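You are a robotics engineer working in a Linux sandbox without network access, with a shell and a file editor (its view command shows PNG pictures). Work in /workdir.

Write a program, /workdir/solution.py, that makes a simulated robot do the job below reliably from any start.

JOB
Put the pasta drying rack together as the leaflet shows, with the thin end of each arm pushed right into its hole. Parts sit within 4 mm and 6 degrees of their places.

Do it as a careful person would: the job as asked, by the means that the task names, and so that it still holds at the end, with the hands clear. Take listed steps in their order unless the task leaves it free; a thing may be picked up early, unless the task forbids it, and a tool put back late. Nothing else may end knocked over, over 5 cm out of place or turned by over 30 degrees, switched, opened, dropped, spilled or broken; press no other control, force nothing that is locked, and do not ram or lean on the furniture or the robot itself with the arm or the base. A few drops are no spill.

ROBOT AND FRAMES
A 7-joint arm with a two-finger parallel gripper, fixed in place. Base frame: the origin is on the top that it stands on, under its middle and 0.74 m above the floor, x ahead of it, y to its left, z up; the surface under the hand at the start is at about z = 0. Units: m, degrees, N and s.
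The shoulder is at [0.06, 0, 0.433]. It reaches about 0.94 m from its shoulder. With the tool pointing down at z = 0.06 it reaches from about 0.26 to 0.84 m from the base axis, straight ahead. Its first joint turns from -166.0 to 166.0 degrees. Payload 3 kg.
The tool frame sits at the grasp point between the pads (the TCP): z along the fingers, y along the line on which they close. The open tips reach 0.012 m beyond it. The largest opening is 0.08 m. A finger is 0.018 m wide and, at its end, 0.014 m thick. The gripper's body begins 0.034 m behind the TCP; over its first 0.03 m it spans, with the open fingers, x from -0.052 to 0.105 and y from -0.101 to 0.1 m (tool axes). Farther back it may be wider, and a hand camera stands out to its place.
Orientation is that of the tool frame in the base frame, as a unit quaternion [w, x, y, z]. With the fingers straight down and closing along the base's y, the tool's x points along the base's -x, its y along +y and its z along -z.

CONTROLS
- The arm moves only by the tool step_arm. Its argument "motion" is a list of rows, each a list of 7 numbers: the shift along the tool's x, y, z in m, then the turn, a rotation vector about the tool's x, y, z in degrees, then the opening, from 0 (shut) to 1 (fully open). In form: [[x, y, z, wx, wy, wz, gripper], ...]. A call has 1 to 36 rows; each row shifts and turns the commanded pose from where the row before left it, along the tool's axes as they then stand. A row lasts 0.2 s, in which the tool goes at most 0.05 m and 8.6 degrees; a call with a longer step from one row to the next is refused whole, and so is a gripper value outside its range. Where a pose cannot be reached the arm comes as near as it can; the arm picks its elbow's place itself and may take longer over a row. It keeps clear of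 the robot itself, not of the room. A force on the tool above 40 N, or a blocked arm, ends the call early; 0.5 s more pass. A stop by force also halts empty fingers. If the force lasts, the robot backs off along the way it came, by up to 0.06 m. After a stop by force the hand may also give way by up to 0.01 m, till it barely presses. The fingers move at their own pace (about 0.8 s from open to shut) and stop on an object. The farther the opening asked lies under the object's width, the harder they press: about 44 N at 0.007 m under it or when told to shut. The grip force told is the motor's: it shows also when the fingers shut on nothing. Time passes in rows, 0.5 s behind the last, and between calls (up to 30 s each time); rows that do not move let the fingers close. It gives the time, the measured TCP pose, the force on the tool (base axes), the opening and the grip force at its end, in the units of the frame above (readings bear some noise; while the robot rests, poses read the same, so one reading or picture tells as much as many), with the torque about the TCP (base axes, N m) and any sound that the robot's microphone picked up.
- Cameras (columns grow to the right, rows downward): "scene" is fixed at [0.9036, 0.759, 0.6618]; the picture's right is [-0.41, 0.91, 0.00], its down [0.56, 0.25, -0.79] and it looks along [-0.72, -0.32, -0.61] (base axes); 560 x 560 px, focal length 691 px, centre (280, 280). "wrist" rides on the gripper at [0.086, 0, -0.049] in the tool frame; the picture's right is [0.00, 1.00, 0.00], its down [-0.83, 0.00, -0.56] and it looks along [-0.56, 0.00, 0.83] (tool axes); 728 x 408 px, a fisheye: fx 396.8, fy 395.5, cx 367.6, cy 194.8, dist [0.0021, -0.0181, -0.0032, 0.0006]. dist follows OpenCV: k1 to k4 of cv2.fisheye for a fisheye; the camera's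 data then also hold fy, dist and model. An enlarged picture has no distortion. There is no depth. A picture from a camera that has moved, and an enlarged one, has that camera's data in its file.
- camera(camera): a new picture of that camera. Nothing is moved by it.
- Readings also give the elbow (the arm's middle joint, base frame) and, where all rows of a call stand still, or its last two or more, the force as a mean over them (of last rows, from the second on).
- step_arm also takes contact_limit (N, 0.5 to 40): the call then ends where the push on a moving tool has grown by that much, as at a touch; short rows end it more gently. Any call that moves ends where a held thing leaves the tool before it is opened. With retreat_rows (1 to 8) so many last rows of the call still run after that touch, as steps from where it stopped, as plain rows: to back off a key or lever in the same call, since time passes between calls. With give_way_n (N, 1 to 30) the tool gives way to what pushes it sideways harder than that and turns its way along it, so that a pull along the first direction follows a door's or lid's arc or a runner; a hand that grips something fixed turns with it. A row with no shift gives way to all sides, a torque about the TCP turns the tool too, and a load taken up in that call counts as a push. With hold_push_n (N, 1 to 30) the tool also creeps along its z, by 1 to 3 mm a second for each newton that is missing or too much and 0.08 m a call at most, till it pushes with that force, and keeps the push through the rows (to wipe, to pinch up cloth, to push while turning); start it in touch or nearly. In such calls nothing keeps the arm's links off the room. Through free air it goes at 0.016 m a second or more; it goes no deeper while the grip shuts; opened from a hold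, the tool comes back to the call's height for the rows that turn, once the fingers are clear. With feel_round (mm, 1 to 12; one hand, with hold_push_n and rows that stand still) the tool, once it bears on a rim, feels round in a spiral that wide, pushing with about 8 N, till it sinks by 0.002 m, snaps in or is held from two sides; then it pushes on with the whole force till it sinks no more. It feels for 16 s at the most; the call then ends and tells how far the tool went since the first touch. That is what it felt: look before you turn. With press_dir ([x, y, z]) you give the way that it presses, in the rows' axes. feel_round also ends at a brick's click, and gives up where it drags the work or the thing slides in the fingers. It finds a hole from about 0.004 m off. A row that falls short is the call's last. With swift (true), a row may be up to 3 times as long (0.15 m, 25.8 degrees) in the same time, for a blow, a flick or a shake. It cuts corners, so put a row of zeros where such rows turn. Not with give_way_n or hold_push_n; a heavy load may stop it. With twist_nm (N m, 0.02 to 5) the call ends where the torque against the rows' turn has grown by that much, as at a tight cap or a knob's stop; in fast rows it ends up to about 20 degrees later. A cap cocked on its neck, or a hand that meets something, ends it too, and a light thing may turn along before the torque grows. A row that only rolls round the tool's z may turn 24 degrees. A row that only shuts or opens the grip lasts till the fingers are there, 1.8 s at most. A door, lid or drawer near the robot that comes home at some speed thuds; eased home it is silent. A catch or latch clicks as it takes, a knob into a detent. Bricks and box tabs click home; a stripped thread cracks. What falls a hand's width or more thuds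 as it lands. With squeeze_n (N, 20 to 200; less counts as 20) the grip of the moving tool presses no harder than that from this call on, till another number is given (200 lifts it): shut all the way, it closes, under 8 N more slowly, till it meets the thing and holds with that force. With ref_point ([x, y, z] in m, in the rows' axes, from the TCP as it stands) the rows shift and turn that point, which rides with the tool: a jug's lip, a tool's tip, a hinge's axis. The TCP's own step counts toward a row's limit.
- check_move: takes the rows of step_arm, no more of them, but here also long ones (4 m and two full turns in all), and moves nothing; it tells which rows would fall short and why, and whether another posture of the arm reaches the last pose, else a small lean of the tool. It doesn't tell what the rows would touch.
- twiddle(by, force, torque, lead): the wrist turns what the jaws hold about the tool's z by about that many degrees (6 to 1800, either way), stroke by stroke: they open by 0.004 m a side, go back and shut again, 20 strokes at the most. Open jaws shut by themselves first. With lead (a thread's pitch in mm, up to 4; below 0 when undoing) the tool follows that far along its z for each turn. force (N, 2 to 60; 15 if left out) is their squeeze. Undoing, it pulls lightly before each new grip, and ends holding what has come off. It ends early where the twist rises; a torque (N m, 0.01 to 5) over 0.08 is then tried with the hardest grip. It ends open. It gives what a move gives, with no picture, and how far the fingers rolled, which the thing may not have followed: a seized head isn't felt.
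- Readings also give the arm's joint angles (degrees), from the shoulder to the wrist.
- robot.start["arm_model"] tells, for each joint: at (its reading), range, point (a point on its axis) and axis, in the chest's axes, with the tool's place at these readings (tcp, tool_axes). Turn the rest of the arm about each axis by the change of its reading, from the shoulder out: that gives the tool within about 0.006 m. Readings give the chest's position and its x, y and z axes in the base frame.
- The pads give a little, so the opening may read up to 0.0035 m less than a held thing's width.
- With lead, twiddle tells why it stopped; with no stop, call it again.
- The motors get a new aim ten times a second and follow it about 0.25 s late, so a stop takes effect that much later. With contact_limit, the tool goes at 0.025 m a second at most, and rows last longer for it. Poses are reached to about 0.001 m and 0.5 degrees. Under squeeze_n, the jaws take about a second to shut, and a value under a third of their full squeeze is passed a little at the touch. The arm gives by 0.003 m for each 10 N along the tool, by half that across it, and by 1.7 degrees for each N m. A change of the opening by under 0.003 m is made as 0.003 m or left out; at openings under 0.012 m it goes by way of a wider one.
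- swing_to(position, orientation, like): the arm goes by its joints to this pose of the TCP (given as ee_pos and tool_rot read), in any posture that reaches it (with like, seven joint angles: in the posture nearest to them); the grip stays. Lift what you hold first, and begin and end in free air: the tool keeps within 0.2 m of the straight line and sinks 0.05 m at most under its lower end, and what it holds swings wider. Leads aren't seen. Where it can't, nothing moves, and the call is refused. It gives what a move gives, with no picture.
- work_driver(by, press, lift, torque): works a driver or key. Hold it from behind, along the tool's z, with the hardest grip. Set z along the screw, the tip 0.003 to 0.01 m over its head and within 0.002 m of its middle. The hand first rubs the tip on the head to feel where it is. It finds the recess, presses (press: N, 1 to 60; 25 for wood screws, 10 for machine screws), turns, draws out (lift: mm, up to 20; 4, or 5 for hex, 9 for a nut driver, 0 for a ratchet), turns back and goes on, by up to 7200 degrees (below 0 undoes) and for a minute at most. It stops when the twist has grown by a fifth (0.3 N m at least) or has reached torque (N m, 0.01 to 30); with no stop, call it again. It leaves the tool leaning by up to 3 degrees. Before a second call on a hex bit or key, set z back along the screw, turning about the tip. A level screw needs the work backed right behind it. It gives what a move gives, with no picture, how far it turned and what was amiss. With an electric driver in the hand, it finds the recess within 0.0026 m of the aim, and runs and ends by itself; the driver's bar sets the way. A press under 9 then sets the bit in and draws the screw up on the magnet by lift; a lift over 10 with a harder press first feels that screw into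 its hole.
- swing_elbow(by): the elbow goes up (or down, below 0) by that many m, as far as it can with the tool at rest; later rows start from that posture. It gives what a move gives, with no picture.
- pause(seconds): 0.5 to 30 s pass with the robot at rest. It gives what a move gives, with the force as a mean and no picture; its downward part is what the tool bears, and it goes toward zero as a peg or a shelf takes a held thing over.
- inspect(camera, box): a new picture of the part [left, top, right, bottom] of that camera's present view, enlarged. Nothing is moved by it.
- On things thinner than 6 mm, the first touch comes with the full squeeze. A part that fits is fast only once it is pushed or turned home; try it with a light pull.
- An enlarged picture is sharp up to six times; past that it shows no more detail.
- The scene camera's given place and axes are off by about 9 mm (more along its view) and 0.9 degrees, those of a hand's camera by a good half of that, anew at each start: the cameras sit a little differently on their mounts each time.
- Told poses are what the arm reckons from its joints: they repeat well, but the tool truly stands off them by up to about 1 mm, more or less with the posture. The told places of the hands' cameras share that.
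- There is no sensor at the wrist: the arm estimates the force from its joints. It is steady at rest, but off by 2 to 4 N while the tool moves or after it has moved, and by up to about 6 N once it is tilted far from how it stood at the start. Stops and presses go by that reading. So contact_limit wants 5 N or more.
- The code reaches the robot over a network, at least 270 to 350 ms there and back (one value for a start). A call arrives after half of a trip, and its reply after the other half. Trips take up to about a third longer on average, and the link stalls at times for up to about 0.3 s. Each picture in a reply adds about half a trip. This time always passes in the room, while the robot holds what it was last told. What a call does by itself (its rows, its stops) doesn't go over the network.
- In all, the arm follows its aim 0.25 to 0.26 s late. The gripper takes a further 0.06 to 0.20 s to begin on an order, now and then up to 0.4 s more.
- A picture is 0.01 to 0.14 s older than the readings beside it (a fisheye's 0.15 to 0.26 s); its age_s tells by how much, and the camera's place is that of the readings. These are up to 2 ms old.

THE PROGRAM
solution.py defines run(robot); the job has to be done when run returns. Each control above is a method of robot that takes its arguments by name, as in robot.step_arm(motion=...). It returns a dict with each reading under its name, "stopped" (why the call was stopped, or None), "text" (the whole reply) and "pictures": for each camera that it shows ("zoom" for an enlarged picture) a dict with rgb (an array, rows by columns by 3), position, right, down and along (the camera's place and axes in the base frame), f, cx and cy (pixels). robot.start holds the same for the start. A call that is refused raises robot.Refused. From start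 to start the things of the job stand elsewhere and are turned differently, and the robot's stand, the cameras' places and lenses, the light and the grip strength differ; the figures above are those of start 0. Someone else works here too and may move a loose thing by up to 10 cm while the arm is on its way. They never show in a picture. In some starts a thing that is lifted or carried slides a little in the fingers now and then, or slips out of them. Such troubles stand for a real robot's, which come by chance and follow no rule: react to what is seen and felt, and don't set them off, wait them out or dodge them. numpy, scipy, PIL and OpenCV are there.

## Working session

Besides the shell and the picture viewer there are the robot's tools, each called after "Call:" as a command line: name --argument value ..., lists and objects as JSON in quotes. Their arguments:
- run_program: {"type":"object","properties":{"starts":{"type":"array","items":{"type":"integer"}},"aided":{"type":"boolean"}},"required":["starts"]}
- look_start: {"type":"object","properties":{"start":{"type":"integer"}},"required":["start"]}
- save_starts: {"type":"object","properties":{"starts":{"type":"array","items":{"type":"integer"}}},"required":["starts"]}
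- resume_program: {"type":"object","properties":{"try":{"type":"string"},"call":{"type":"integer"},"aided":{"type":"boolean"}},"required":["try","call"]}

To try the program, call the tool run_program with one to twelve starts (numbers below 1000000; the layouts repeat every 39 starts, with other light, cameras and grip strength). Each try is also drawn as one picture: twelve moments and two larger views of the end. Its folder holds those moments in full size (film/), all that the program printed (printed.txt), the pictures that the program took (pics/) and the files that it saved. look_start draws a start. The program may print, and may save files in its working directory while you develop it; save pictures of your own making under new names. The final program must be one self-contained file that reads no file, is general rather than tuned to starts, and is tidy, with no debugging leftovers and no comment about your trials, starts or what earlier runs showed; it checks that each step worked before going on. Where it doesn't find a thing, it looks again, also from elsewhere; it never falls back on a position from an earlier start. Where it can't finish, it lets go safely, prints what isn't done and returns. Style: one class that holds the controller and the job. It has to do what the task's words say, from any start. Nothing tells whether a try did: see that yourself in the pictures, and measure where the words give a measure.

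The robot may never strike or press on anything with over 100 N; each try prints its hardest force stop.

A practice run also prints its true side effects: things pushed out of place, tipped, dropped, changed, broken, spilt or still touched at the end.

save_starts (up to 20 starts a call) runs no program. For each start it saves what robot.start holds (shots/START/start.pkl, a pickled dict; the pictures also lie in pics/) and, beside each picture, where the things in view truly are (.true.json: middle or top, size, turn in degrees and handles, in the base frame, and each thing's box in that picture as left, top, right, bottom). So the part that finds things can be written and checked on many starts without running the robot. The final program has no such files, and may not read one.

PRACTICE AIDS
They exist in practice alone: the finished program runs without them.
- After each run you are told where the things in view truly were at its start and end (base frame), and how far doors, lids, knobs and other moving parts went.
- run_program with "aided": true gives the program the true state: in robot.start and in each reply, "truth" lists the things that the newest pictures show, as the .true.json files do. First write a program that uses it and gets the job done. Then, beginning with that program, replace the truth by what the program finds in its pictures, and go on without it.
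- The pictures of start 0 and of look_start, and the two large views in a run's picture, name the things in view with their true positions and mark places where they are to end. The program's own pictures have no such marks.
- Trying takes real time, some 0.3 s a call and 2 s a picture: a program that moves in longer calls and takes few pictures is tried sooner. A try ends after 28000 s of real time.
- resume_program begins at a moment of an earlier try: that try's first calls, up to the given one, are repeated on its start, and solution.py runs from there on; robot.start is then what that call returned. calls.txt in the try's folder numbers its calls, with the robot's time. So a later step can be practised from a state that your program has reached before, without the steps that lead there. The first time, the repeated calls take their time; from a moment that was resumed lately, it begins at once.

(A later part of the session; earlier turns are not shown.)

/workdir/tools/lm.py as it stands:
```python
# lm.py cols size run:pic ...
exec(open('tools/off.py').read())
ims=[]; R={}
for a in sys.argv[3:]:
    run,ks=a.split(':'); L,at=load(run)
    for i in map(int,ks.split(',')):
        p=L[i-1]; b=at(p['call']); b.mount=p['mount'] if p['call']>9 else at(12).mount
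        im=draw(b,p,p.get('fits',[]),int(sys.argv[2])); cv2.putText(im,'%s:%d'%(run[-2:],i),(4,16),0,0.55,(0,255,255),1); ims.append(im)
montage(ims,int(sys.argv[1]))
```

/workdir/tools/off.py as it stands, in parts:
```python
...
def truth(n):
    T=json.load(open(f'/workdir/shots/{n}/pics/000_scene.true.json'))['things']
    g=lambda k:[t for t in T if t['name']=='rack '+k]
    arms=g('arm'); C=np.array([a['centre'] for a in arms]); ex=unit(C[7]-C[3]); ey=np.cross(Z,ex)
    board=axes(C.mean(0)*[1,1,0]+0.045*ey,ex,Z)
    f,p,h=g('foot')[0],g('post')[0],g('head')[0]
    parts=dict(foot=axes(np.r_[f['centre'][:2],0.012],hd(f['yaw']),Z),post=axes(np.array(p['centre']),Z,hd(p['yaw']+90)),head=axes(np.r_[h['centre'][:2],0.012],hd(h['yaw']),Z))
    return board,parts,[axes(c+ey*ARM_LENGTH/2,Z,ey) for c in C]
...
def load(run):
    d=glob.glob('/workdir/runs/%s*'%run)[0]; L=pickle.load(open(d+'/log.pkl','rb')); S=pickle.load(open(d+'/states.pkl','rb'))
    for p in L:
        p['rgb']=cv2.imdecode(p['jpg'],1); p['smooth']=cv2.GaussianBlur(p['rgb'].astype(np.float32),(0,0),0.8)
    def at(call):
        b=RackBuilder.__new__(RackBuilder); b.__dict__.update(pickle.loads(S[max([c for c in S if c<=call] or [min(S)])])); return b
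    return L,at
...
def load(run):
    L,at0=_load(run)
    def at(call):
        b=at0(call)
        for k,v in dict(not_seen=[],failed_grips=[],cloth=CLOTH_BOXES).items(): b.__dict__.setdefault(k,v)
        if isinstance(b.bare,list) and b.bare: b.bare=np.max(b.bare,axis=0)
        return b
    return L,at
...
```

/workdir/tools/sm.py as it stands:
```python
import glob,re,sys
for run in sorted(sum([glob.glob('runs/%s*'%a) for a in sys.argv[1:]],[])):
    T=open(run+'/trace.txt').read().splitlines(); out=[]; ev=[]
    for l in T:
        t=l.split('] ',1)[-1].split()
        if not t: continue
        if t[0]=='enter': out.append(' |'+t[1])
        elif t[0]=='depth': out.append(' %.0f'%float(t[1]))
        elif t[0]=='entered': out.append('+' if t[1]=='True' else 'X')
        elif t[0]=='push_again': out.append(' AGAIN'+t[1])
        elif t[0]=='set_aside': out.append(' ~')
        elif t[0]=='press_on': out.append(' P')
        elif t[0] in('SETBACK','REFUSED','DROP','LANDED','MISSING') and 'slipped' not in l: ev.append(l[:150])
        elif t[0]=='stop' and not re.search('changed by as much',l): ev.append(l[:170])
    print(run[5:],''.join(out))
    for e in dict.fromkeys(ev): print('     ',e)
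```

Call:
run_program --starts '[43,48,76,77,78,79,80,81,82,83,84,85]' --aided true

```text
start 43: the program ran to its end; ended at 504 s after 209 calls; force stops 0; side effects: none; picture: runs/034_start43/film.png
truly, at the start (base frame, m): rack foot middle [0.263, 0.481, 0.029], turned 164.0 degrees; rack post middle [0.419, 0.663, 0.025], turned 1.0 degrees; rack head middle [0.436, 0.417, 0.036], turned 79.0 degrees; rack arm middle [0.268, 0.64, 0.029], turned 179.0 degrees; rack arm middle [0.269, 0.685, 0.029], turned 179.0 degrees; rack arm middle [0.27, 0.73, 0.029], turned 179.0 degrees; rack arm middle [0.27, 0.775, 0.029], turned 179.0 degrees; rack arm middle [0.264, 0.35, 0.029], turned 179.0 degrees; rack arm middle [0.264, 0.305, 0.029], turned 179.0 degrees; rack arm middle [0.263, 0.26, 0.029], turned 179.0 degrees; rack arm middle [0.262, 0.215, 0.029], turned 179.0 degrees
truly, at the end (base frame, m): rack foot middle [0.263, 0.481, 0.029], turned 164.0 degrees; rack post middle [0.263, 0.481, 0.136], turned 164.0 degrees; rack head middle [0.263, 0.48, 0.25], turned 75.0 degrees; rack arm middle [0.29, 0.575, 0.262], turned 74.0 degrees; rack arm middle [0.238, 0.385, 0.262], turned -105.0 degrees; rack arm middle [0.169, 0.507, 0.262], turned 164.0 degrees; rack arm middle [0.357, 0.453, 0.262], turned -17.0 degrees; rack arm middle [0.176, 0.435, 0.262], turned -153.0 degrees; rack arm middle [0.347, 0.529, 0.262], turned 30.0 degrees; rack arm middle [0.215, 0.566, 0.262], turned 119.0 degrees; rack arm middle [0.311, 0.395, 0.262], turned -61.0 degrees; drying rack board middle [0.311, 0.495, 0.014], turned -91.0 degrees
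The rack is put together.
refused [] calls 209 time 503.8 cpu 85

start 48: the program ran to its end; ended at 623 s after 232 calls; force stops 0; side effects: none; picture: runs/034_start48/film.png
truly, at the start (base frame, m): rack foot middle [0.561, -0.217, 0.029], turned -45.0 degrees; rack post middle [0.55, 0.013, 0.025], turned 44.0 degrees; rack head middle [0.767, -0.214, 0.036], turned -48.0 degrees; rack arm middle [0.462, -0.112, 0.029], turned -135.0 degrees; rack arm middle [0.43, -0.08, 0.029], turned -135.0 degrees; rack arm middle [0.398, -0.048, 0.029], turned -135.0 degrees; rack arm middle [0.366, -0.017, 0.029], turned -135.0 degrees; rack arm middle [0.668, -0.316, 0.029], turned -135.0 degrees; rack arm middle [0.7, -0.348, 0.029], turned -135.0 degrees; rack arm middle [0.732, -0.379, 0.029], turned -135.0 degrees; rack arm middle [0.764, -0.411, 0.029], turned -135.0 degrees
truly, at the end (base frame, m): rack foot middle [0.561, -0.217, 0.029], turned -45.0 degrees; rack post middle [0.561, -0.217, 0.136], turned 45.0 degrees; rack head middle [0.561, -0.217, 0.25], turned -45.0 degrees; rack arm middle [0.63, -0.147, 0.262], turned 45.0 degrees; rack arm middle [0.659, -0.217, 0.262], turned 0.0 degrees; rack arm middle [0.463, -0.219, 0.262], turned -178.0 degrees; rack arm middle [0.561, -0.119, 0.262], turned 90.0 degrees; rack arm middle [0.631, -0.285, 0.262], turned -44.0 degrees; rack arm middle [0.493, -0.146, 0.262], turned 134.0 degrees; rack arm middle [0.492, -0.286, 0.262], turned -135.0 degrees; rack arm middle [0.562, -0.315, 0.262], turned -90.0 degrees; drying rack board middle [0.597, -0.182, 0.014], turned -45.0 degrees
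The rack is put together.
refused [] calls 232 time 621.9 cpu 155

start 76: the program ran to its end; ended at 624 s after 247 calls; force stops 0; side effects: none; picture: runs/034_start76/film.png
truly, at the start (base frame, m): rack foot middle [0.548, 0.271, 0.029], turned -134.0 degrees; rack post middle [0.778, 0.285, 0.025], turned -49.0 degrees; rack head middle [0.605, 0.126, 0.036], turned -152.0 degrees; rack arm middle [0.652, 0.371, 0.029], turned 136.0 degrees; rack arm middle [0.684, 0.403, 0.029], turned 136.0 degrees; rack arm middle [0.715, 0.436, 0.029], turned 136.0 degrees; rack arm middle [0.746, 0.468, 0.029], turned 136.0 degrees; rack arm middle [0.45, 0.163, 0.029], turned 136.0 degrees; rack arm middle [0.419, 0.131, 0.029], turned 136.0 degrees; rack arm middle [0.387, 0.098, 0.029], turned 136.0 degrees; rack arm middle [0.356, 0.066, 0.029], turned 136.0 degrees; drying rack board middle [0.584, 0.236, 0.014], turned -134.0 degrees; green t-shirt middle [0.666, -0.088, 0.032], its own corners (two of the hem, then the upper outer ends) [[0.607, -0.035, 0.001], [0.664, -0.08, 0.001], [0.632, -0.192, 0.001], [0.682, 0.005, 0.001]], the middle of its top edge [0.71, -0.163, 0.005], 21% lying open
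truly, at the end (base frame, m): rack foot middle [0.549, 0.271, 0.029], turned -134.0 degrees; rack post middle [0.549, 0.271, 0.136], turned 136.0 degrees; rack head middle [0.549, 0.271, 0.25], turned -134.0 degrees; rack arm middle [0.619, 0.339, 0.262], turned 43.0 degrees; rack arm middle [0.619, 0.203, 0.262], turned -44.0 degrees; rack arm middle [0.479, 0.34, 0.262], turned 135.0 degrees; rack arm middle [0.551, 0.173, 0.262], turned -88.0 degrees; rack arm middle [0.479, 0.201, 0.262], turned -135.0 degrees; rack arm middle [0.647, 0.273, 0.262], turned 1.0 degrees; rack arm middle [0.451, 0.269, 0.262], turned -179.0 degrees; rack arm middle [0.548, 0.369, 0.262], turned 90.0 degrees; drying rack board middle [0.584, 0.236, 0.014], turned -134.0 degrees
The rack is put together.
refused [] calls 247 time 623.5 cpu 142

start 77: the program ran to its end; ended at 710 s after 272 calls; force stops 0; side effects: none; picture: runs/034_start77/film.png
truly, at the start (base frame, m): rack foot middle [0.525, 0.238, 0.029], turned 2.0 degrees; rack post middle [0.35, 0.387, 0.025], turned 88.0 degrees; rack head middle [0.619, 0.38, 0.036], turned 1.0 degrees; rack arm middle [0.38, 0.238, 0.029], turned -88.0 degrees; rack arm middle [0.335, 0.237, 0.029], turned -88.0 degrees; rack arm middle [0.29, 0.235, 0.029], turned -88.0 degrees; rack arm middle [0.245, 0.234, 0.029], turned -88.0 degrees; rack arm middle [0.67, 0.247, 0.029], turned -88.0 degrees; rack arm middle [0.715, 0.248, 0.029], turned -88.0 degrees; rack arm middle [0.76, 0.25, 0.029], turned -88.0 degrees; rack arm middle [0.805, 0.251, 0.029], turned -88.0 degrees; drying rack board middle [0.523, 0.288, 0.014], turned 2.0 degrees; drying rack leaflet middle [0.252, 0.573, 0.133],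 turned 0.0 degrees; green t-shirt middle [0.641, 0.583, 0.032], its own corners (two of the hem, then the upper outer ends) [[0.646, 0.504, 0.001], [0.637, 0.576, 0.001], [0.739, 0.632, 0.001], [0.564, 0.528, 0.001]], the middle of its top edge [0.663, 0.667, 0.005], 21% lying open
truly, at the end (base frame, m): rack foot middle [0.525, 0.238, 0.029], turned 2.0 degrees; rack post middle [0.525, 0.238, 0.136], turned 92.0 degrees; rack head middle [0.525, 0.237, 0.25], turned 2.0 degrees; rack arm middle [0.427, 0.235, 0.262], turned -179.0 degrees; rack arm middle [0.454, 0.305, 0.262], turned 136.0 degrees; rack arm middle [0.592, 0.308, 0.262], turned 46.0 degrees; rack arm middle [0.458, 0.166, 0.263], turned -133.0 degrees; rack arm middle [0.623, 0.24, 0.262], turned 2.0 degrees; rack arm middle [0.529, 0.14, 0.262], turned -87.0 degrees; rack arm middle [0.523, 0.335, 0.262], turned 91.0 degrees; rack arm middle [0.596, 0.17, 0.262], turned -43.0 degrees; drying rack board middle [0.523, 0.288, 0.014], turned 2.0 degrees
[40] The head slipped out of the fingers.
[218] The arm slipped out of the fingers.
The rack is put together.
refused [] calls 272 time 709.6 cpu 145

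start 78: the program ran to its end; ended at 745 s after 277 calls; force stops 0; side effects: none; picture: runs/034_start78/film.png
truly, at the start (base frame, m): rack foot middle [0.246, 0.516, 0.029], turned -130.0 degrees; rack post middle [0.003, 0.489, 0.025], turned 136.0 degrees; rack head middle [0.132, 0.633, 0.036], turned -167.0 degrees; rack arm middle [0.13, 0.406, 0.029], turned -43.0 degrees; rack arm middle [0.1, 0.373, 0.029], turned -43.0 degrees; rack arm middle [0.069, 0.34, 0.029], turned -43.0 degrees; rack arm middle [0.038, 0.307, 0.029], turned -43.0 degrees; rack arm middle [0.328, 0.618, 0.029], turned -43.0 degrees; rack arm middle [0.359, 0.651, 0.029], turned -43.0 degrees; rack arm middle [0.389, 0.684, 0.029], turned -43.0 degrees; rack arm middle [0.42, 0.717, 0.029], turned -43.0 degrees; drying rack board middle [0.196, 0.542, 0.014], turned 47.0 degrees; drying rack leaflet middle [-0.161, 0.589, 0.133], turned 45.0 degrees
truly, at the end (base frame, m): rack foot middle [0.246, 0.516, 0.029], turned -130.0 degrees; rack post middle [0.246, 0.516, 0.136], turned 140.0 degrees; rack head middle [0.247, 0.516, 0.25], turned 140.0 degrees; rack arm middle [0.182, 0.442, 0.262], turned -131.0 degrees; rack arm middle [0.172, 0.579, 0.262], turned 140.0 degrees; rack arm middle [0.255, 0.418, 0.262], turned -86.0 degrees; rack arm middle [0.149, 0.509, 0.262], turned -177.0 degrees; rack arm middle [0.238, 0.613, 0.262], turned 95.0 degrees; rack arm middle [0.321, 0.452, 0.262], turned -41.0 degrees; rack arm middle [0.309, 0.591, 0.262], turned 50.0 degrees; rack arm middle [0.344, 0.524, 0.262], turned 5.0 degrees; drying rack board middle [0.196, 0.542, 0.014], turned 47.0 degrees
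[164] The arm isn't where it was.
The rack is put together.
refused [] calls 277 time 744.0 cpu 213

start 79: the program ran to its end; ended at 576 s after 224 calls; force stops 0; side effects: none; picture: runs/034_start79/film.png
truly, at the start (base frame, m): rack foot middle [0.533, 0.25, 0.029], turned -3.0 degrees; rack post middle [0.37, 0.412, 0.025], turned 84.0 degrees; rack head middle [0.654, 0.428, 0.036], turned -80.0 degrees; rack arm middle [0.389, 0.261, 0.029], turned -93.0 degrees; rack arm middle [0.344, 0.263, 0.029], turned -93.0 degrees; rack arm middle [0.299, 0.265, 0.029], turned -93.0 degrees; rack arm middle [0.254, 0.267, 0.029], turned -93.0 degrees; rack arm middle [0.678, 0.248, 0.029], turned -93.0 degrees; rack arm middle [0.723, 0.246, 0.029], turned -93.0 degrees; rack arm middle [0.768, 0.244, 0.029], turned -93.0 degrees; rack arm middle [0.813, 0.242, 0.029], turned -93.0 degrees; drying rack board middle [0.535, 0.3, 0.014], turned -3.0 degrees
truly, at the end (base frame, m): rack foot middle [0.533, 0.25, 0.029], turned -3.0 degrees; rack post middle [0.533, 0.25, 0.136], turned 87.0 degrees; rack head middle [0.533, 0.25, 0.25], turned -93.0 degrees; rack arm middle [0.527, 0.152, 0.262], turned -93.0 degrees; rack arm middle [0.461, 0.183, 0.262], turned -137.0 degrees; rack arm middle [0.604, 0.317, 0.262], turned 43.0 degrees; rack arm middle [0.466, 0.321, 0.262], turned 133.0 degrees; rack arm middle [0.631, 0.245, 0.262], turned -3.0 degrees; rack arm middle [0.536, 0.348, 0.262], turned 88.0 degrees; rack arm middle [0.435, 0.255, 0.262], turned 177.0 degrees; rack arm middle [0.599, 0.178, 0.262], turned -47.0 degrees; drying rack board middle [0.535, 0.3, 0.014], turned -3.0 degrees
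The rack is put together.
refused [] calls 224 time 575.6 cpu 123

start 80: the program ran to its end; ended at 784 s after 294 calls; force stops 0; side effects: none; picture: runs/034_start80/film.png
truly, at the start (base frame, m): rack foot middle [0.566, 0.204, 0.029], turned -1.0 degrees; rack post middle [0.4, 0.362, 0.025], turned 87.0 degrees; rack head middle [0.72, 0.366, 0.036], turned 145.0 degrees; rack arm middle [0.422, 0.212, 0.029], turned -91.0 degrees; rack arm middle [0.377, 0.213, 0.029], turned -91.0 degrees; rack arm middle [0.332, 0.213, 0.029], turned -91.0 degrees; rack arm middle [0.287, 0.214, 0.029], turned -91.0 degrees; rack arm middle [0.712, 0.206, 0.029], turned -91.0 degrees; rack arm middle [0.757, 0.205, 0.029], turned -91.0 degrees; rack arm middle [0.802, 0.204, 0.029], turned -91.0 degrees; rack arm middle [0.847, 0.203, 0.029], turned -91.0 degrees; drying rack leaflet middle [0.25, 0.53, 0.133], turned 0.0 degrees; drying rack board middle [0.567, 0.254, 0.014], turned -1.0 degrees
truly, at the end (base frame, m): rack foot middle [0.566, 0.204, 0.029], turned -1.0 degrees; rack post middle [0.566, 0.204, 0.136], turned 89.0 degrees; rack head middle [0.566, 0.203, 0.25], turned 179.0 degrees; rack arm middle [0.468, 0.207, 0.262], turned 178.0 degrees; rack arm middle [0.635, 0.134, 0.262], turned -45.0 degrees; rack arm middle [0.495, 0.135, 0.263], turned -136.0 degrees; rack arm middle [0.637, 0.272, 0.262], turned 44.0 degrees; rack arm middle [0.664, 0.202, 0.262], turned -1.0 degrees; rack arm middle [0.569, 0.302, 0.262], turned 88.0 degrees; rack arm middle [0.564, 0.106, 0.262], turned -91.0 degrees; rack arm middle [0.499, 0.275, 0.262], turned 133.0 degrees; drying rack board middle [0.567, 0.254, 0.014],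 turned -1.0 degrees
[231] The arm can't be brought to a hole.
[247] The arm can't be brought to a hole.
The rack is put together.
refused [] calls 294 time 782.9 cpu 178

start 81: the program ran to its end; ended at 559 s after 227 calls; force stops 0; side effects: none; picture: runs/034_start81/film.png
truly, at the start (base frame, m): rack foot middle [0.61, 0.153, 0.029], turned -2.0 degrees; rack post middle [0.445, 0.314, 0.025], turned 81.0 degrees; rack head middle [0.644, 0.322, 0.036], turned -141.0 degrees; rack arm middle [0.465, 0.164, 0.029], turned -92.0 degrees; rack arm middle [0.42, 0.165, 0.029], turned -92.0 degrees; rack arm middle [0.375, 0.167, 0.029], turned -92.0 degrees; rack arm middle [0.33, 0.169, 0.029], turned -92.0 degrees; rack arm middle [0.755, 0.153, 0.029], turned -92.0 degrees; rack arm middle [0.8, 0.152, 0.029], turned -92.0 degrees; rack arm middle [0.845, 0.15, 0.029], turned -92.0 degrees; rack arm middle [0.89, 0.148, 0.029], turned -92.0 degrees
truly, at the end (base frame, m): rack foot middle [0.61, 0.153, 0.029], turned -2.0 degrees; rack post middle [0.61, 0.153, 0.136], turned 88.0 degrees; rack head middle [0.609, 0.154, 0.25], turned 178.0 degrees; rack arm middle [0.613, 0.252, 0.262], turned 88.0 degrees; rack arm middle [0.681, 0.22, 0.262], turned 42.0 degrees; rack arm middle [0.538, 0.087, 0.262], turned -137.0 degrees; rack arm middle [0.676, 0.082, 0.262], turned -47.0 degrees; rack arm middle [0.707, 0.149, 0.262], turned -3.0 degrees; rack arm middle [0.512, 0.158, 0.262], turned 178.0 degrees; rack arm middle [0.605, 0.056, 0.262], turned -93.0 degrees; rack arm middle [0.543, 0.225, 0.262], turned 133.0 degrees; drying rack board middle [0.611, 0.203, 0.014], turned -2.0 degrees
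The rack is put together.
refused [] calls 227 time 558.3 cpu 113

start 82: the program ran to its end; ended at 610 s after 242 calls; force stops 0; side effects: none; picture: runs/034_start82/film.png
truly, at the start (base frame, m): rack foot middle [0.263, 0.481, 0.029], turned 164.0 degrees; rack post middle [0.419, 0.663, 0.025], turned 1.0 degrees; rack head middle [0.436, 0.417, 0.036], turned 79.0 degrees; rack arm middle [0.268, 0.64, 0.029], turned 179.0 degrees; rack arm middle [0.269, 0.685, 0.029], turned 179.0 degrees; rack arm middle [0.27, 0.73, 0.029], turned 179.0 degrees; rack arm middle [0.27, 0.775, 0.029], turned 179.0 degrees; rack arm middle [0.264, 0.35, 0.029], turned 179.0 degrees; rack arm middle [0.264, 0.305, 0.029], turned 179.0 degrees; rack arm middle [0.263, 0.26, 0.029], turned 179.0 degrees; rack arm middle [0.262, 0.215, 0.029], turned 179.0 degrees; green t-shirt middle [0.583, 0.36, 0.032], its own corners (two of the hem, then the upper outer ends) [[0.504, 0.355, 0.001], [0.576, 0.364, 0.001], [0.632, 0.261, 0.001], [0.528, 0.436, 0.001]], the middle of its top edge [0.667, 0.337, 0.005], 21% lying open; drying rack board middle [0.311, 0.495, 0.014], turned -91.0 degrees; red tea towel middle [0.41, -0.023, 0.02], its own corners [[0.519, 0.053, 0.001], [0.466, -0.046, 0.001], [0.463, -0.058, 0.013], [0.323, 0.015, 0.006]], 22% lying open
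truly, at the end (base frame, m): rack foot middle [0.263, 0.481, 0.029], turned 164.0 degrees; rack post middle [0.263, 0.481, 0.136], turned 164.0 degrees; rack head middle [0.263, 0.48, 0.25], turned 74.0 degrees; rack arm middle [0.169, 0.507, 0.262], turned 164.0 degrees; rack arm middle [0.238, 0.386, 0.262], turned -105.0 degrees; rack arm middle [0.29, 0.574, 0.262], turned 74.0 degrees; rack arm middle [0.357, 0.452, 0.262], turned -17.0 degrees; rack arm middle [0.177, 0.433, 0.262], turned -151.0 degrees; rack arm middle [0.215, 0.566, 0.262], turned 119.0 degrees; rack arm middle [0.348, 0.528, 0.262], turned 30.0 degrees; rack arm middle [0.311, 0.395, 0.262], turned -61.0 degrees; drying rack board middle [0.311, 0.495, 0.014], turned -91.0 degrees
The rack is put together.
refused [] calls 242 time 608.9 cpu 152

start 83: the program ran to its end; ended at 897 s after 335 calls; force stops 1, the hardest at 40 N; side effects: none; picture: runs/034_start83/film.png
truly, at the start (base frame, m): rack foot middle [0.471, 0.195, 0.029], turned 4.0 degrees; rack post middle [0.291, 0.338, 0.025], turned 90.0 degrees; rack head middle [0.563, 0.379, 0.036], turned -47.0 degrees; rack arm middle [0.326, 0.19, 0.029], turned -86.0 degrees; rack arm middle [0.281, 0.187, 0.029], turned -86.0 degrees; rack arm middle [0.236, 0.184, 0.029], turned -86.0 degrees; rack arm middle [0.191, 0.181, 0.029], turned -86.0 degrees; rack arm middle [0.616, 0.209, 0.029], turned -86.0 degrees; rack arm middle [0.66, 0.212, 0.029], turned -86.0 degrees; rack arm middle [0.705, 0.215, 0.029], turned -86.0 degrees; rack arm middle [0.75, 0.218, 0.029], turned -86.0 degrees; drying rack leaflet middle [0.192, 0.533, 0.133], turned 0.0 degrees
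truly, at the end (base frame, m): rack foot middle [0.471, 0.195, 0.029], turned 4.0 degrees; rack post middle [0.471, 0.195, 0.136], turned -176.0 degrees; rack head middle [0.471, 0.195, 0.25], turned -86.0 degrees; rack arm middle [0.373, 0.187, 0.262], turned -175.0 degrees; rack arm middle [0.537, 0.267, 0.262], turned 47.0 degrees; rack arm middle [0.405, 0.122, 0.262], turned -132.0 degrees; rack arm middle [0.544, 0.131, 0.262], turned -41.0 degrees; rack arm middle [0.397, 0.26, 0.262], turned 139.0 degrees; rack arm middle [0.463, 0.292, 0.262], turned 94.0 degrees; rack arm middle [0.568, 0.201, 0.262], turned 3.0 degrees; rack arm middle [0.479, 0.097, 0.262], turned -85.0 degrees; drying rack board middle [0.467, 0.245, 0.014], turned 4.0 degrees
[213] The arm isn't where it was.
[275] The arm can't be brought to a hole.
The rack is put together.
refused [275, 275, 275, 275, 275, 275, 275, 275, 275] calls 326 time 896.3 cpu 232

start 84: the program ran to its end; ended at 661 s after 247 calls; force stops 0; side effects: none; picture: runs/034_start84/film.png
truly, at the start (base frame, m): rack foot middle [0.247, 0.519, 0.029], turned 45.0 degrees; rack post middle [0.017, 0.509, 0.025], turned 129.0 degrees; rack head middle [0.168, 0.67, 0.036], turned -156.0 degrees; rack arm middle [0.141, 0.421, 0.029], turned -45.0 degrees; rack arm middle [0.109, 0.389, 0.029], turned -45.0 degrees; rack arm middle [0.077, 0.357, 0.029], turned -45.0 degrees; rack arm middle [0.045, 0.325, 0.029], turned -45.0 degrees; rack arm middle [0.347, 0.625, 0.029], turned -45.0 degrees; rack arm middle [0.379, 0.656, 0.029], turned -45.0 degrees; rack arm middle [0.411, 0.688, 0.029], turned -45.0 degrees; rack arm middle [0.443, 0.72, 0.029], turned -45.0 degrees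; drying rack board middle [0.212, 0.554, 0.014], turned 45.0 degrees
truly, at the end (base frame, m): rack foot middle [0.247, 0.519, 0.029], turned 45.0 degrees; rack post middle [0.247, 0.519, 0.136], turned 135.0 degrees; rack head middle [0.247, 0.518, 0.25], turned -135.0 degrees; rack arm middle [0.178, 0.45, 0.262], turned -135.0 degrees; rack arm middle [0.249, 0.616, 0.262], turned 88.0 degrees; rack arm middle [0.149, 0.519, 0.262], turned 179.0 degrees; rack arm middle [0.247, 0.42, 0.263], turned -90.0 degrees; rack arm middle [0.318, 0.586, 0.262], turned 44.0 degrees; rack arm middle [0.317, 0.45, 0.262], turned -44.0 degrees; rack arm middle [0.18, 0.59, 0.262], turned 133.0 degrees; rack arm middle [0.345, 0.518, 0.262], turned 0.0 degrees; drying rack board middle [0.212, 0.554, 0.014], turned 45.0 degrees
[59] The arm slipped out of the fingers.
The rack is put together.
refused [] calls 247 time 660.3 cpu 165

start 85: the program ran to its end; ended at 884 s after 377 calls; force stops 0; side effects: none; picture: runs/034_start85/film.png
truly, at the start (base frame, m): rack foot middle [0.199, -0.514, 0.029], turned -86.0 degrees; rack post middle [0.364, -0.333, 0.025], turned -3.0 degrees; rack head middle [0.385, -0.503, 0.036], turned -84.0 degrees; rack arm middle [0.214, -0.359, 0.029], turned -180.0 degrees; rack arm middle [0.214, -0.314, 0.029], turned -180.0 degrees; rack arm middle [0.213, -0.269, 0.029], turned -180.0 degrees; rack arm middle [0.213, -0.224, 0.029], turned -180.0 degrees; rack arm middle [0.215, -0.649, 0.029], turned -180.0 degrees; rack arm middle [0.216, -0.694, 0.029], turned -180.0 degrees; rack arm middle [0.216, -0.739, 0.029], turned -180.0 degrees; rack arm middle [0.216, -0.784, 0.029], turned -180.0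 degrees; drying rack leaflet middle [0.53, -0.3, 0.133], turned -90.0 degrees
truly, at the end (base frame, m): rack foot middle [0.198, -0.513, 0.029], turned -86.0 degrees; rack post middle [0.198, -0.514, 0.136], turned 4.0 degrees; rack head middle [0.198, -0.514, 0.25], turned -83.0 degrees; rack arm middle [0.275, -0.574, 0.262], turned -38.0 degrees; rack arm middle [0.12, -0.453, 0.262], turned 142.0 degrees; rack arm middle [0.15, -0.3, 0.026], turned -144.0 degrees; rack arm middle [0.136, -0.589, 0.262], turned -129.0 degrees; rack arm middle [0.205, -0.611, 0.262], turned -86.0 degrees; rack arm middle [0.294, -0.497, 0.262], turned 11.0 degrees; rack arm middle [0.181, -0.415, 0.261], turned 101.0 degrees; rack arm middle [0.1, -0.524, 0.262], turned -174.0 degrees; drying rack board middle [0.26, -0.503, 0.014], turned -90.0 degrees
[203] It isn't clear how the arm sits in the fingers.
[210] The arm slipped out of the fingers.
[226] The arm isn't where it was.
[241] The arm isn't where it was.
[256] The arm isn't where it was.
[271] The arm isn't where it was.
[286] The arm isn't where it was.
[301] The arm isn't where it was.
[316] The arm isn't where it was.
[331] The arm isn't where it was.
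[346] The arm isn't where it was.
[361] The arm isn't where it was.
[376] The arm isn't where it was.
Not done: 2 of the 8 arms are not seen right in their holes.
refused [] calls 377 time 883.6 cpu 149
```

```bash
cd /workdir; python tools/sm.py 034 | cut -c1-200 | awk '!s[substr($0,index($0,"]"))]++'; awk -F'[][ ]' '$2>=186 && $2<=242' runs/034_start85/trace.txt | cut -c1-150
```

```text
034_start43  P P P |6 7+ 17 |0 7+ 17 |2 6+ 16 |4 6+ 16 |1 7+ 17 |3 7+ 17 |5 8+ 20 |7 7+ 17
034_start48  P P ~ |2 7+ 16 |4 6+ 16 |6 7+ 17 |0 6+ 17 |1 7+ 17 |5 7+ 18 |3 7+ 16 |7 7+ 16
034_start76  P P ~ |2 8+ 17 |6 7+ 16 |0 8+ 17 |4 7+ 18 |1 7+ 17 ~ |5 8+ 16 |7 5+ 6 33 |3 6+ 16
034_start77  P P ~ |2 7+ 16 |6 6+ 16 |0 7+ 16 AGAIN0 16 |4 7+ 17 |1 8+ 20 |3 7+ 16 |7 7+ 16 |5 7+ 17
      [40 91s p9]    stop stopped in row 6: the held thing left the tool; the commanded pose is  z 111.8 F [-0.1, 0.8, -1.8] w 0.0167 
      [218 566s p52]    stop the held thing left the tool; the commanded pose is now the measured o z 115.4 F [1.0, 0.6, -1.8] w 0.0 
034_start78  P P P ~ ~ |2 9+ 17 |4 6+ 17 |6 7+ 16 |0 7+ 17 ~ |3 8+ 17 |5 7+ 17 |1 7+ 16 |7 6+ 16
      [164 420s p37] SETBACK The arm isn't where it was.
034_start79  P P P ~ |2 7+ 16 |6 7+ 16 |4 7+ 16 |0 8+ 16 |5 8+ 17 |3 7+ 17 |1 6+ 17 |7 8+ 17
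034_start80  P P ~ |2 7+ 17 |6 7+ 16 |0 8+ 14 17 |4 7+ 17 |1 8+ 16 |3 7+ 17 |7 7+ 17 ~ |5 8+ 13 17
      [231 624s p56] SETBACK The arm can't be brought to a hole.
034_start81  P P P ~ |2 7+ 16 |4 8+ 17 |6 6+ 16 |0 7+ 16 |7 7+ 16 |1 7+ 16 |5 8+ 17 |3 7+ 16
034_start82  P P P |6 8+ 18 |0 7+ 16 |2 7+ 16 |4 2 12+ 17 |1 8+ 17 |3 8+ 18 |5 8+ 18 |7 7+ 17
034_start83  P P ~ ~ |6 8+ 16 ~ |4 8+ 19 |2 6+ 16 ~ |0 7+ 16 |7 6+ 16 ~ |1 7+ 17 |5 8+ 17 |3 7+ 17
      [243 682s p52]    stop stopped in row 1: the force on the tool passed its limit at 40 N (the  z 13.6 F [-2.1, 1.1, 4.4] w 0.0216 
      REFUSED 275 it found no way there; nothing moved
034_start84  P P ~ |2 6+ 16 |4 7+ 16 |6 7+ 16 |0 7+ 17 |1 7+ 16 |3 0 24+ 9 10 12 AGAIN3 17 |5 6+ 17 |7 7+ 17
      [59 169s p13]    stop the held thing left the tool; the commanded pose is now the measured o z 171.2 F [1.4, -1.1, 2.3] w 0.0 
034_start85  P P P |2 7+ 16 |4 7+ 17 |6 7+ 16 |0 7+ 16 |1 4+ 4 22 |5 8+ 19 |7 7+ 16 AGAIN4 AGAIN4 AGAIN4 AGAIN4 AGAIN4 AGAIN4 AGAIN4 AGAIN4 AGAIN4 AGAIN4 AGAIN4
      [203 514s p50] SETBACK It isn't clear how the arm sits in the fingers.
      [210 529s p52]    stop the held thing left the tool; the commanded pose is now the measured o z 351.1 F [-5.9, -1.8, 0.2] w 0.0 
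      [211 531s p52]    stop  z 352.9 F [-1.0, -0.3, 1.0] w 0.08 ['heard: thud']
[188 476s p46]    fit measure_head head 1.68 [ 0. -0. -0.  0.  0. -0.]
[188 476s p46]    depth 7.1 tip vs rest [ -0.8   0.  -10. ]
[188 476s p46]    entered True
[188 476s p46] push_home 7
[190 482s p47]    fit measure_head head 1.75 [-0.  0.  0. -0. -0.  0.]
[190 482s p47]    depth 16.4 tip vs rest [-0.6 -0.3  5. ]
[193 486s p48]    fit measure_head head 1.47 [ 0. -0. -0. -0.  0. -0.]
[193 486s p48]    arm 7 out 0.0 sup 0.99
[193 486s p48]    plan [-0.23 -0.04]>3
[193 486s p48] take_hold arm
[196 495s p49]    fit look_closely arm 0.91 [-0.  -0.1 -1.9  0.2  0.   0. ]
[196 495s p49]    fit look_closely arm 0.91 [-0.  0.  0. -0.  0.  0.]
[199 504s p49]    held True 0.0088 [67.  0.  8.  0. 86.  0.] [-0.23 -0.04  0.03]
[200 506s p49] mount_arm
[203 514s p50]    fit measure_load arm 0.10 [-3.   0.6  0.  -0.   0.8 -0. ]
[203 514s p50]    fit measure_load arm 0.46 [40.9 -0.7 -6.6 -0.  36.   0. ]
[203 514s p50]    fit measure_load arm 0.45 [-0.2  0.   0.   0.  -0.   0. ]
[203 514s p50]    fit measure_load arm 0.44 [ 0.2 -0.   0.1  0.  -0.1 -0. ]
[203 514s p50] SETBACK It isn't clear how the arm sits in the fingers.
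[203 514s p50] take_stock
[210 529s p52]    stop the held thing left the tool; the commanded pose is now the measured o z 351.1 F [-5.9, -1.8, 0.2] w 0.0 
[210 529s p52] SETBACK The arm slipped out of the fingers.
[210 529s p52] take_stock
[211 531s p52]    stop  z 352.9 F [-1.0, -0.3, 1.0] w 0.08 ['heard: thud']
[220 544s p55] check_rack
[222 547s p56]    fit measure_head head 1.39 [ 0. -0.  0. -0. -0.  0.]
[222 547s p56]    arm 0 out 0.0 sup 0.99
[222 547s p56]    arm 1 out 0.0 sup 0.95
[222 547s p56]    arm 2 out 0.0 sup 0.99
[222 547s p56]    arm 4 out 2.6 sup 0.95
[222 547s p56]    arm 5 out 0.0 sup 0.96
[222 547s p56]    arm 6 out 0.0 sup 0.88
[222 547s p56]    arm 7 out 0.0 sup 0.94
[222 547s p56]    stock ['foot', 'post', 'head'] 1 fixed {'head', 'post'} {0, 1, 2, 4, 5, 6, 7} mount [-0.6  0.1  4.6  0.1  0.3  0.6]
[222 547s p56] push_again 4
[222 547s p56] take_hold arm
[226 564s p57]    fit look_closely arm 0.17 [-0.5  2.  -0.2 -0.6 -0.   0. ]
[226 564s p57] SETBACK The arm isn't where it was.
[226 564s p57] take_stock
[235 580s p60] check_rack
[237 584s p61]    fit measure_head head 1.29 [ 0.  0. -0.  0. -0. -0.]
[237 584s p61]    arm 0 out 0.0 sup 0.99
[237 584s p61]    arm 1 out 0.0 sup 0.95
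[237 584s p61]    arm 2 out 0.0 sup 0.99
[237 584s p61]    arm 4 out 2.5 sup 0.95
[237 584s p61]    arm 5 out 0.0 sup 0.95
[237 584s p61]    arm 6 out 0.0 sup 0.88
[237 584s p61]    arm 7 out 0.0 sup 0.92
[237 584s p61]    fit take_stock arm 0.67 [ 0.   0.8  0.3 -0.4 -0.   0. ]
[237 584s p61]    fit take_stock arm 0.68 [ 1.8  1.4  0.1 -0.3 -0.2 -0. ]
[237 584s p61]    fit take_stock arm 0.35 [ 1.3  2.8  1.6 -0.7  1.5  0. ]
[237 584s p61]    stock ['foot', 'post', 'head'] 1 fixed {'head', 'post'} {0, 1, 2, 4, 5, 6, 7} mount [-0.6  0.1  4.6  0.1  0.3  0.6]
[237 584s p61] push_again 4
[237 584s p61] take_hold arm
[241 594s p62]    fit look_closely arm 0.16 [-0.   3.1 -0.4 -1.6  0.  -0. ]
[241 594s p62]    fit look_closely arm 0.19 [-1.1  3.   0.  -1.5  0.5  0. ]
[241 594s p62] SETBACK The arm isn't where it was.
[241 594s p62] take_stock
```

```bash
cd /workdir; python tools/lm.py 3 420 034_start85:49,50,52,56,57,62; sed -n '200,212p' runs/034_start85/calls.txt | cut -c1-150; python - <<'E'
import pickle,numpy as np
T=pickle.load(open('/workdir/runs/034_start85/truth.pkl','rb')); last=None
for n,k,t in T:
    if 193<=n<=228:
        s=[(x[0][5],x[1],x[2]) for x in t if x[0] in('rack head','rack foot') or x[0]=='rack arm' and (x[1][1]>-0.44)]
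        if s!=last: print(n,k,s)
        last=s
E
```

```text
200 506.3 s step_arm
201 510.2 s swing_to
202 513.7 s swing_to
203 514.2 s inspect
204 519.2 s swing_to
205 519.6 s camera
206 522.2 s swing_to
207 524.0 s swing_to
208 524.4 s camera
209 527.1 s swing_to
210 529.3 s swing_to
211 531.4 s step_arm
212 533.9 s swing_to
193 inspect [('f', [0.198, -0.513, 0.029], -86.0), ('h', [0.198, -0.514, 0.25], -86.0), ('a', [0.213, -0.269, 0.029], -180.0), ('a', [0.191, -0.415, 0.262], 94.0)]
199 step_arm [('f', [0.198, -0.513, 0.029], -86.0), ('h', [0.198, -0.514, 0.25], -86.0), ('a', [0.213, -0.269, 0.029], -180.0), ('a', [0.192, -0.415, 0.262], 94.0)]
200 step_arm [('f', [0.198, -0.513, 0.029], -86.0), ('h', [0.198, -0.514, 0.25], -86.0), ('a', [0.214, -0.269, 0.084], -180.0), ('a', [0.192, -0.415, 0.262], 94.0)]
201 swing_to [('f', [0.198, -0.513, 0.029], -86.0), ('h', [0.198, -0.514, 0.25], -86.0), ('a', [0.382, -0.323, 0.276], -18.0), ('a', [0.192, -0.415, 0.262], 94.0)]
202 swing_to [('f', [0.198, -0.513, 0.029], -86.0), ('h', [0.198, -0.514, 0.25], -86.0), ('a', [0.192, -0.415, 0.262], 94.0)]
204 swing_to [('f', [0.198, -0.513, 0.029], -86.0), ('h', [0.198, -0.516, 0.25], -87.0), ('a', [0.194, -0.418, 0.263], 92.0)]
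206 swing_to [('f', [0.198, -0.513, 0.029], -86.0), ('h', [0.198, -0.514, 0.25], -87.0), ('a', [0.27, -0.352, 0.302], 138.0), ('a', [0.194, -0.415, 0.262], 92.0)]
207 swing_to [('f', [0.198, -0.513, 0.029], -86.0), ('h', [0.198, -0.514, 0.25], -87.0), ('a', [0.268, -0.365, 0.206], 161.0), ('a', [0.194, -0.415, 0.262], 92.0)]
209 swing_to [('f', [0.198, -0.513, 0.029], -86.0), ('h', [0.198, -0.514, 0.25], -87.0), ('a', [0.434, -0.298, 0.402], 82.0), ('a', [0.194, -0.415, 0.262], 92.0)]
210 swing_to [('f', [0.198, -0.513, 0.029], -86.0), ('h', [0.194, -0.514, 0.25], -83.0), ('a', [0.122, -0.397, 0.27], 44.0), ('a', [0.177, -0.415, 0.261], 101.0)]
211 step_arm [('f', [0.198, -0.513, 0.029], -86.0), ('h', [0.198, -0.514, 0.25], -83.0), ('a', [0.15, -0.3, 0.026], -144.0), ('a', [0.181, -0.415, 0.261], 101.0)]
```

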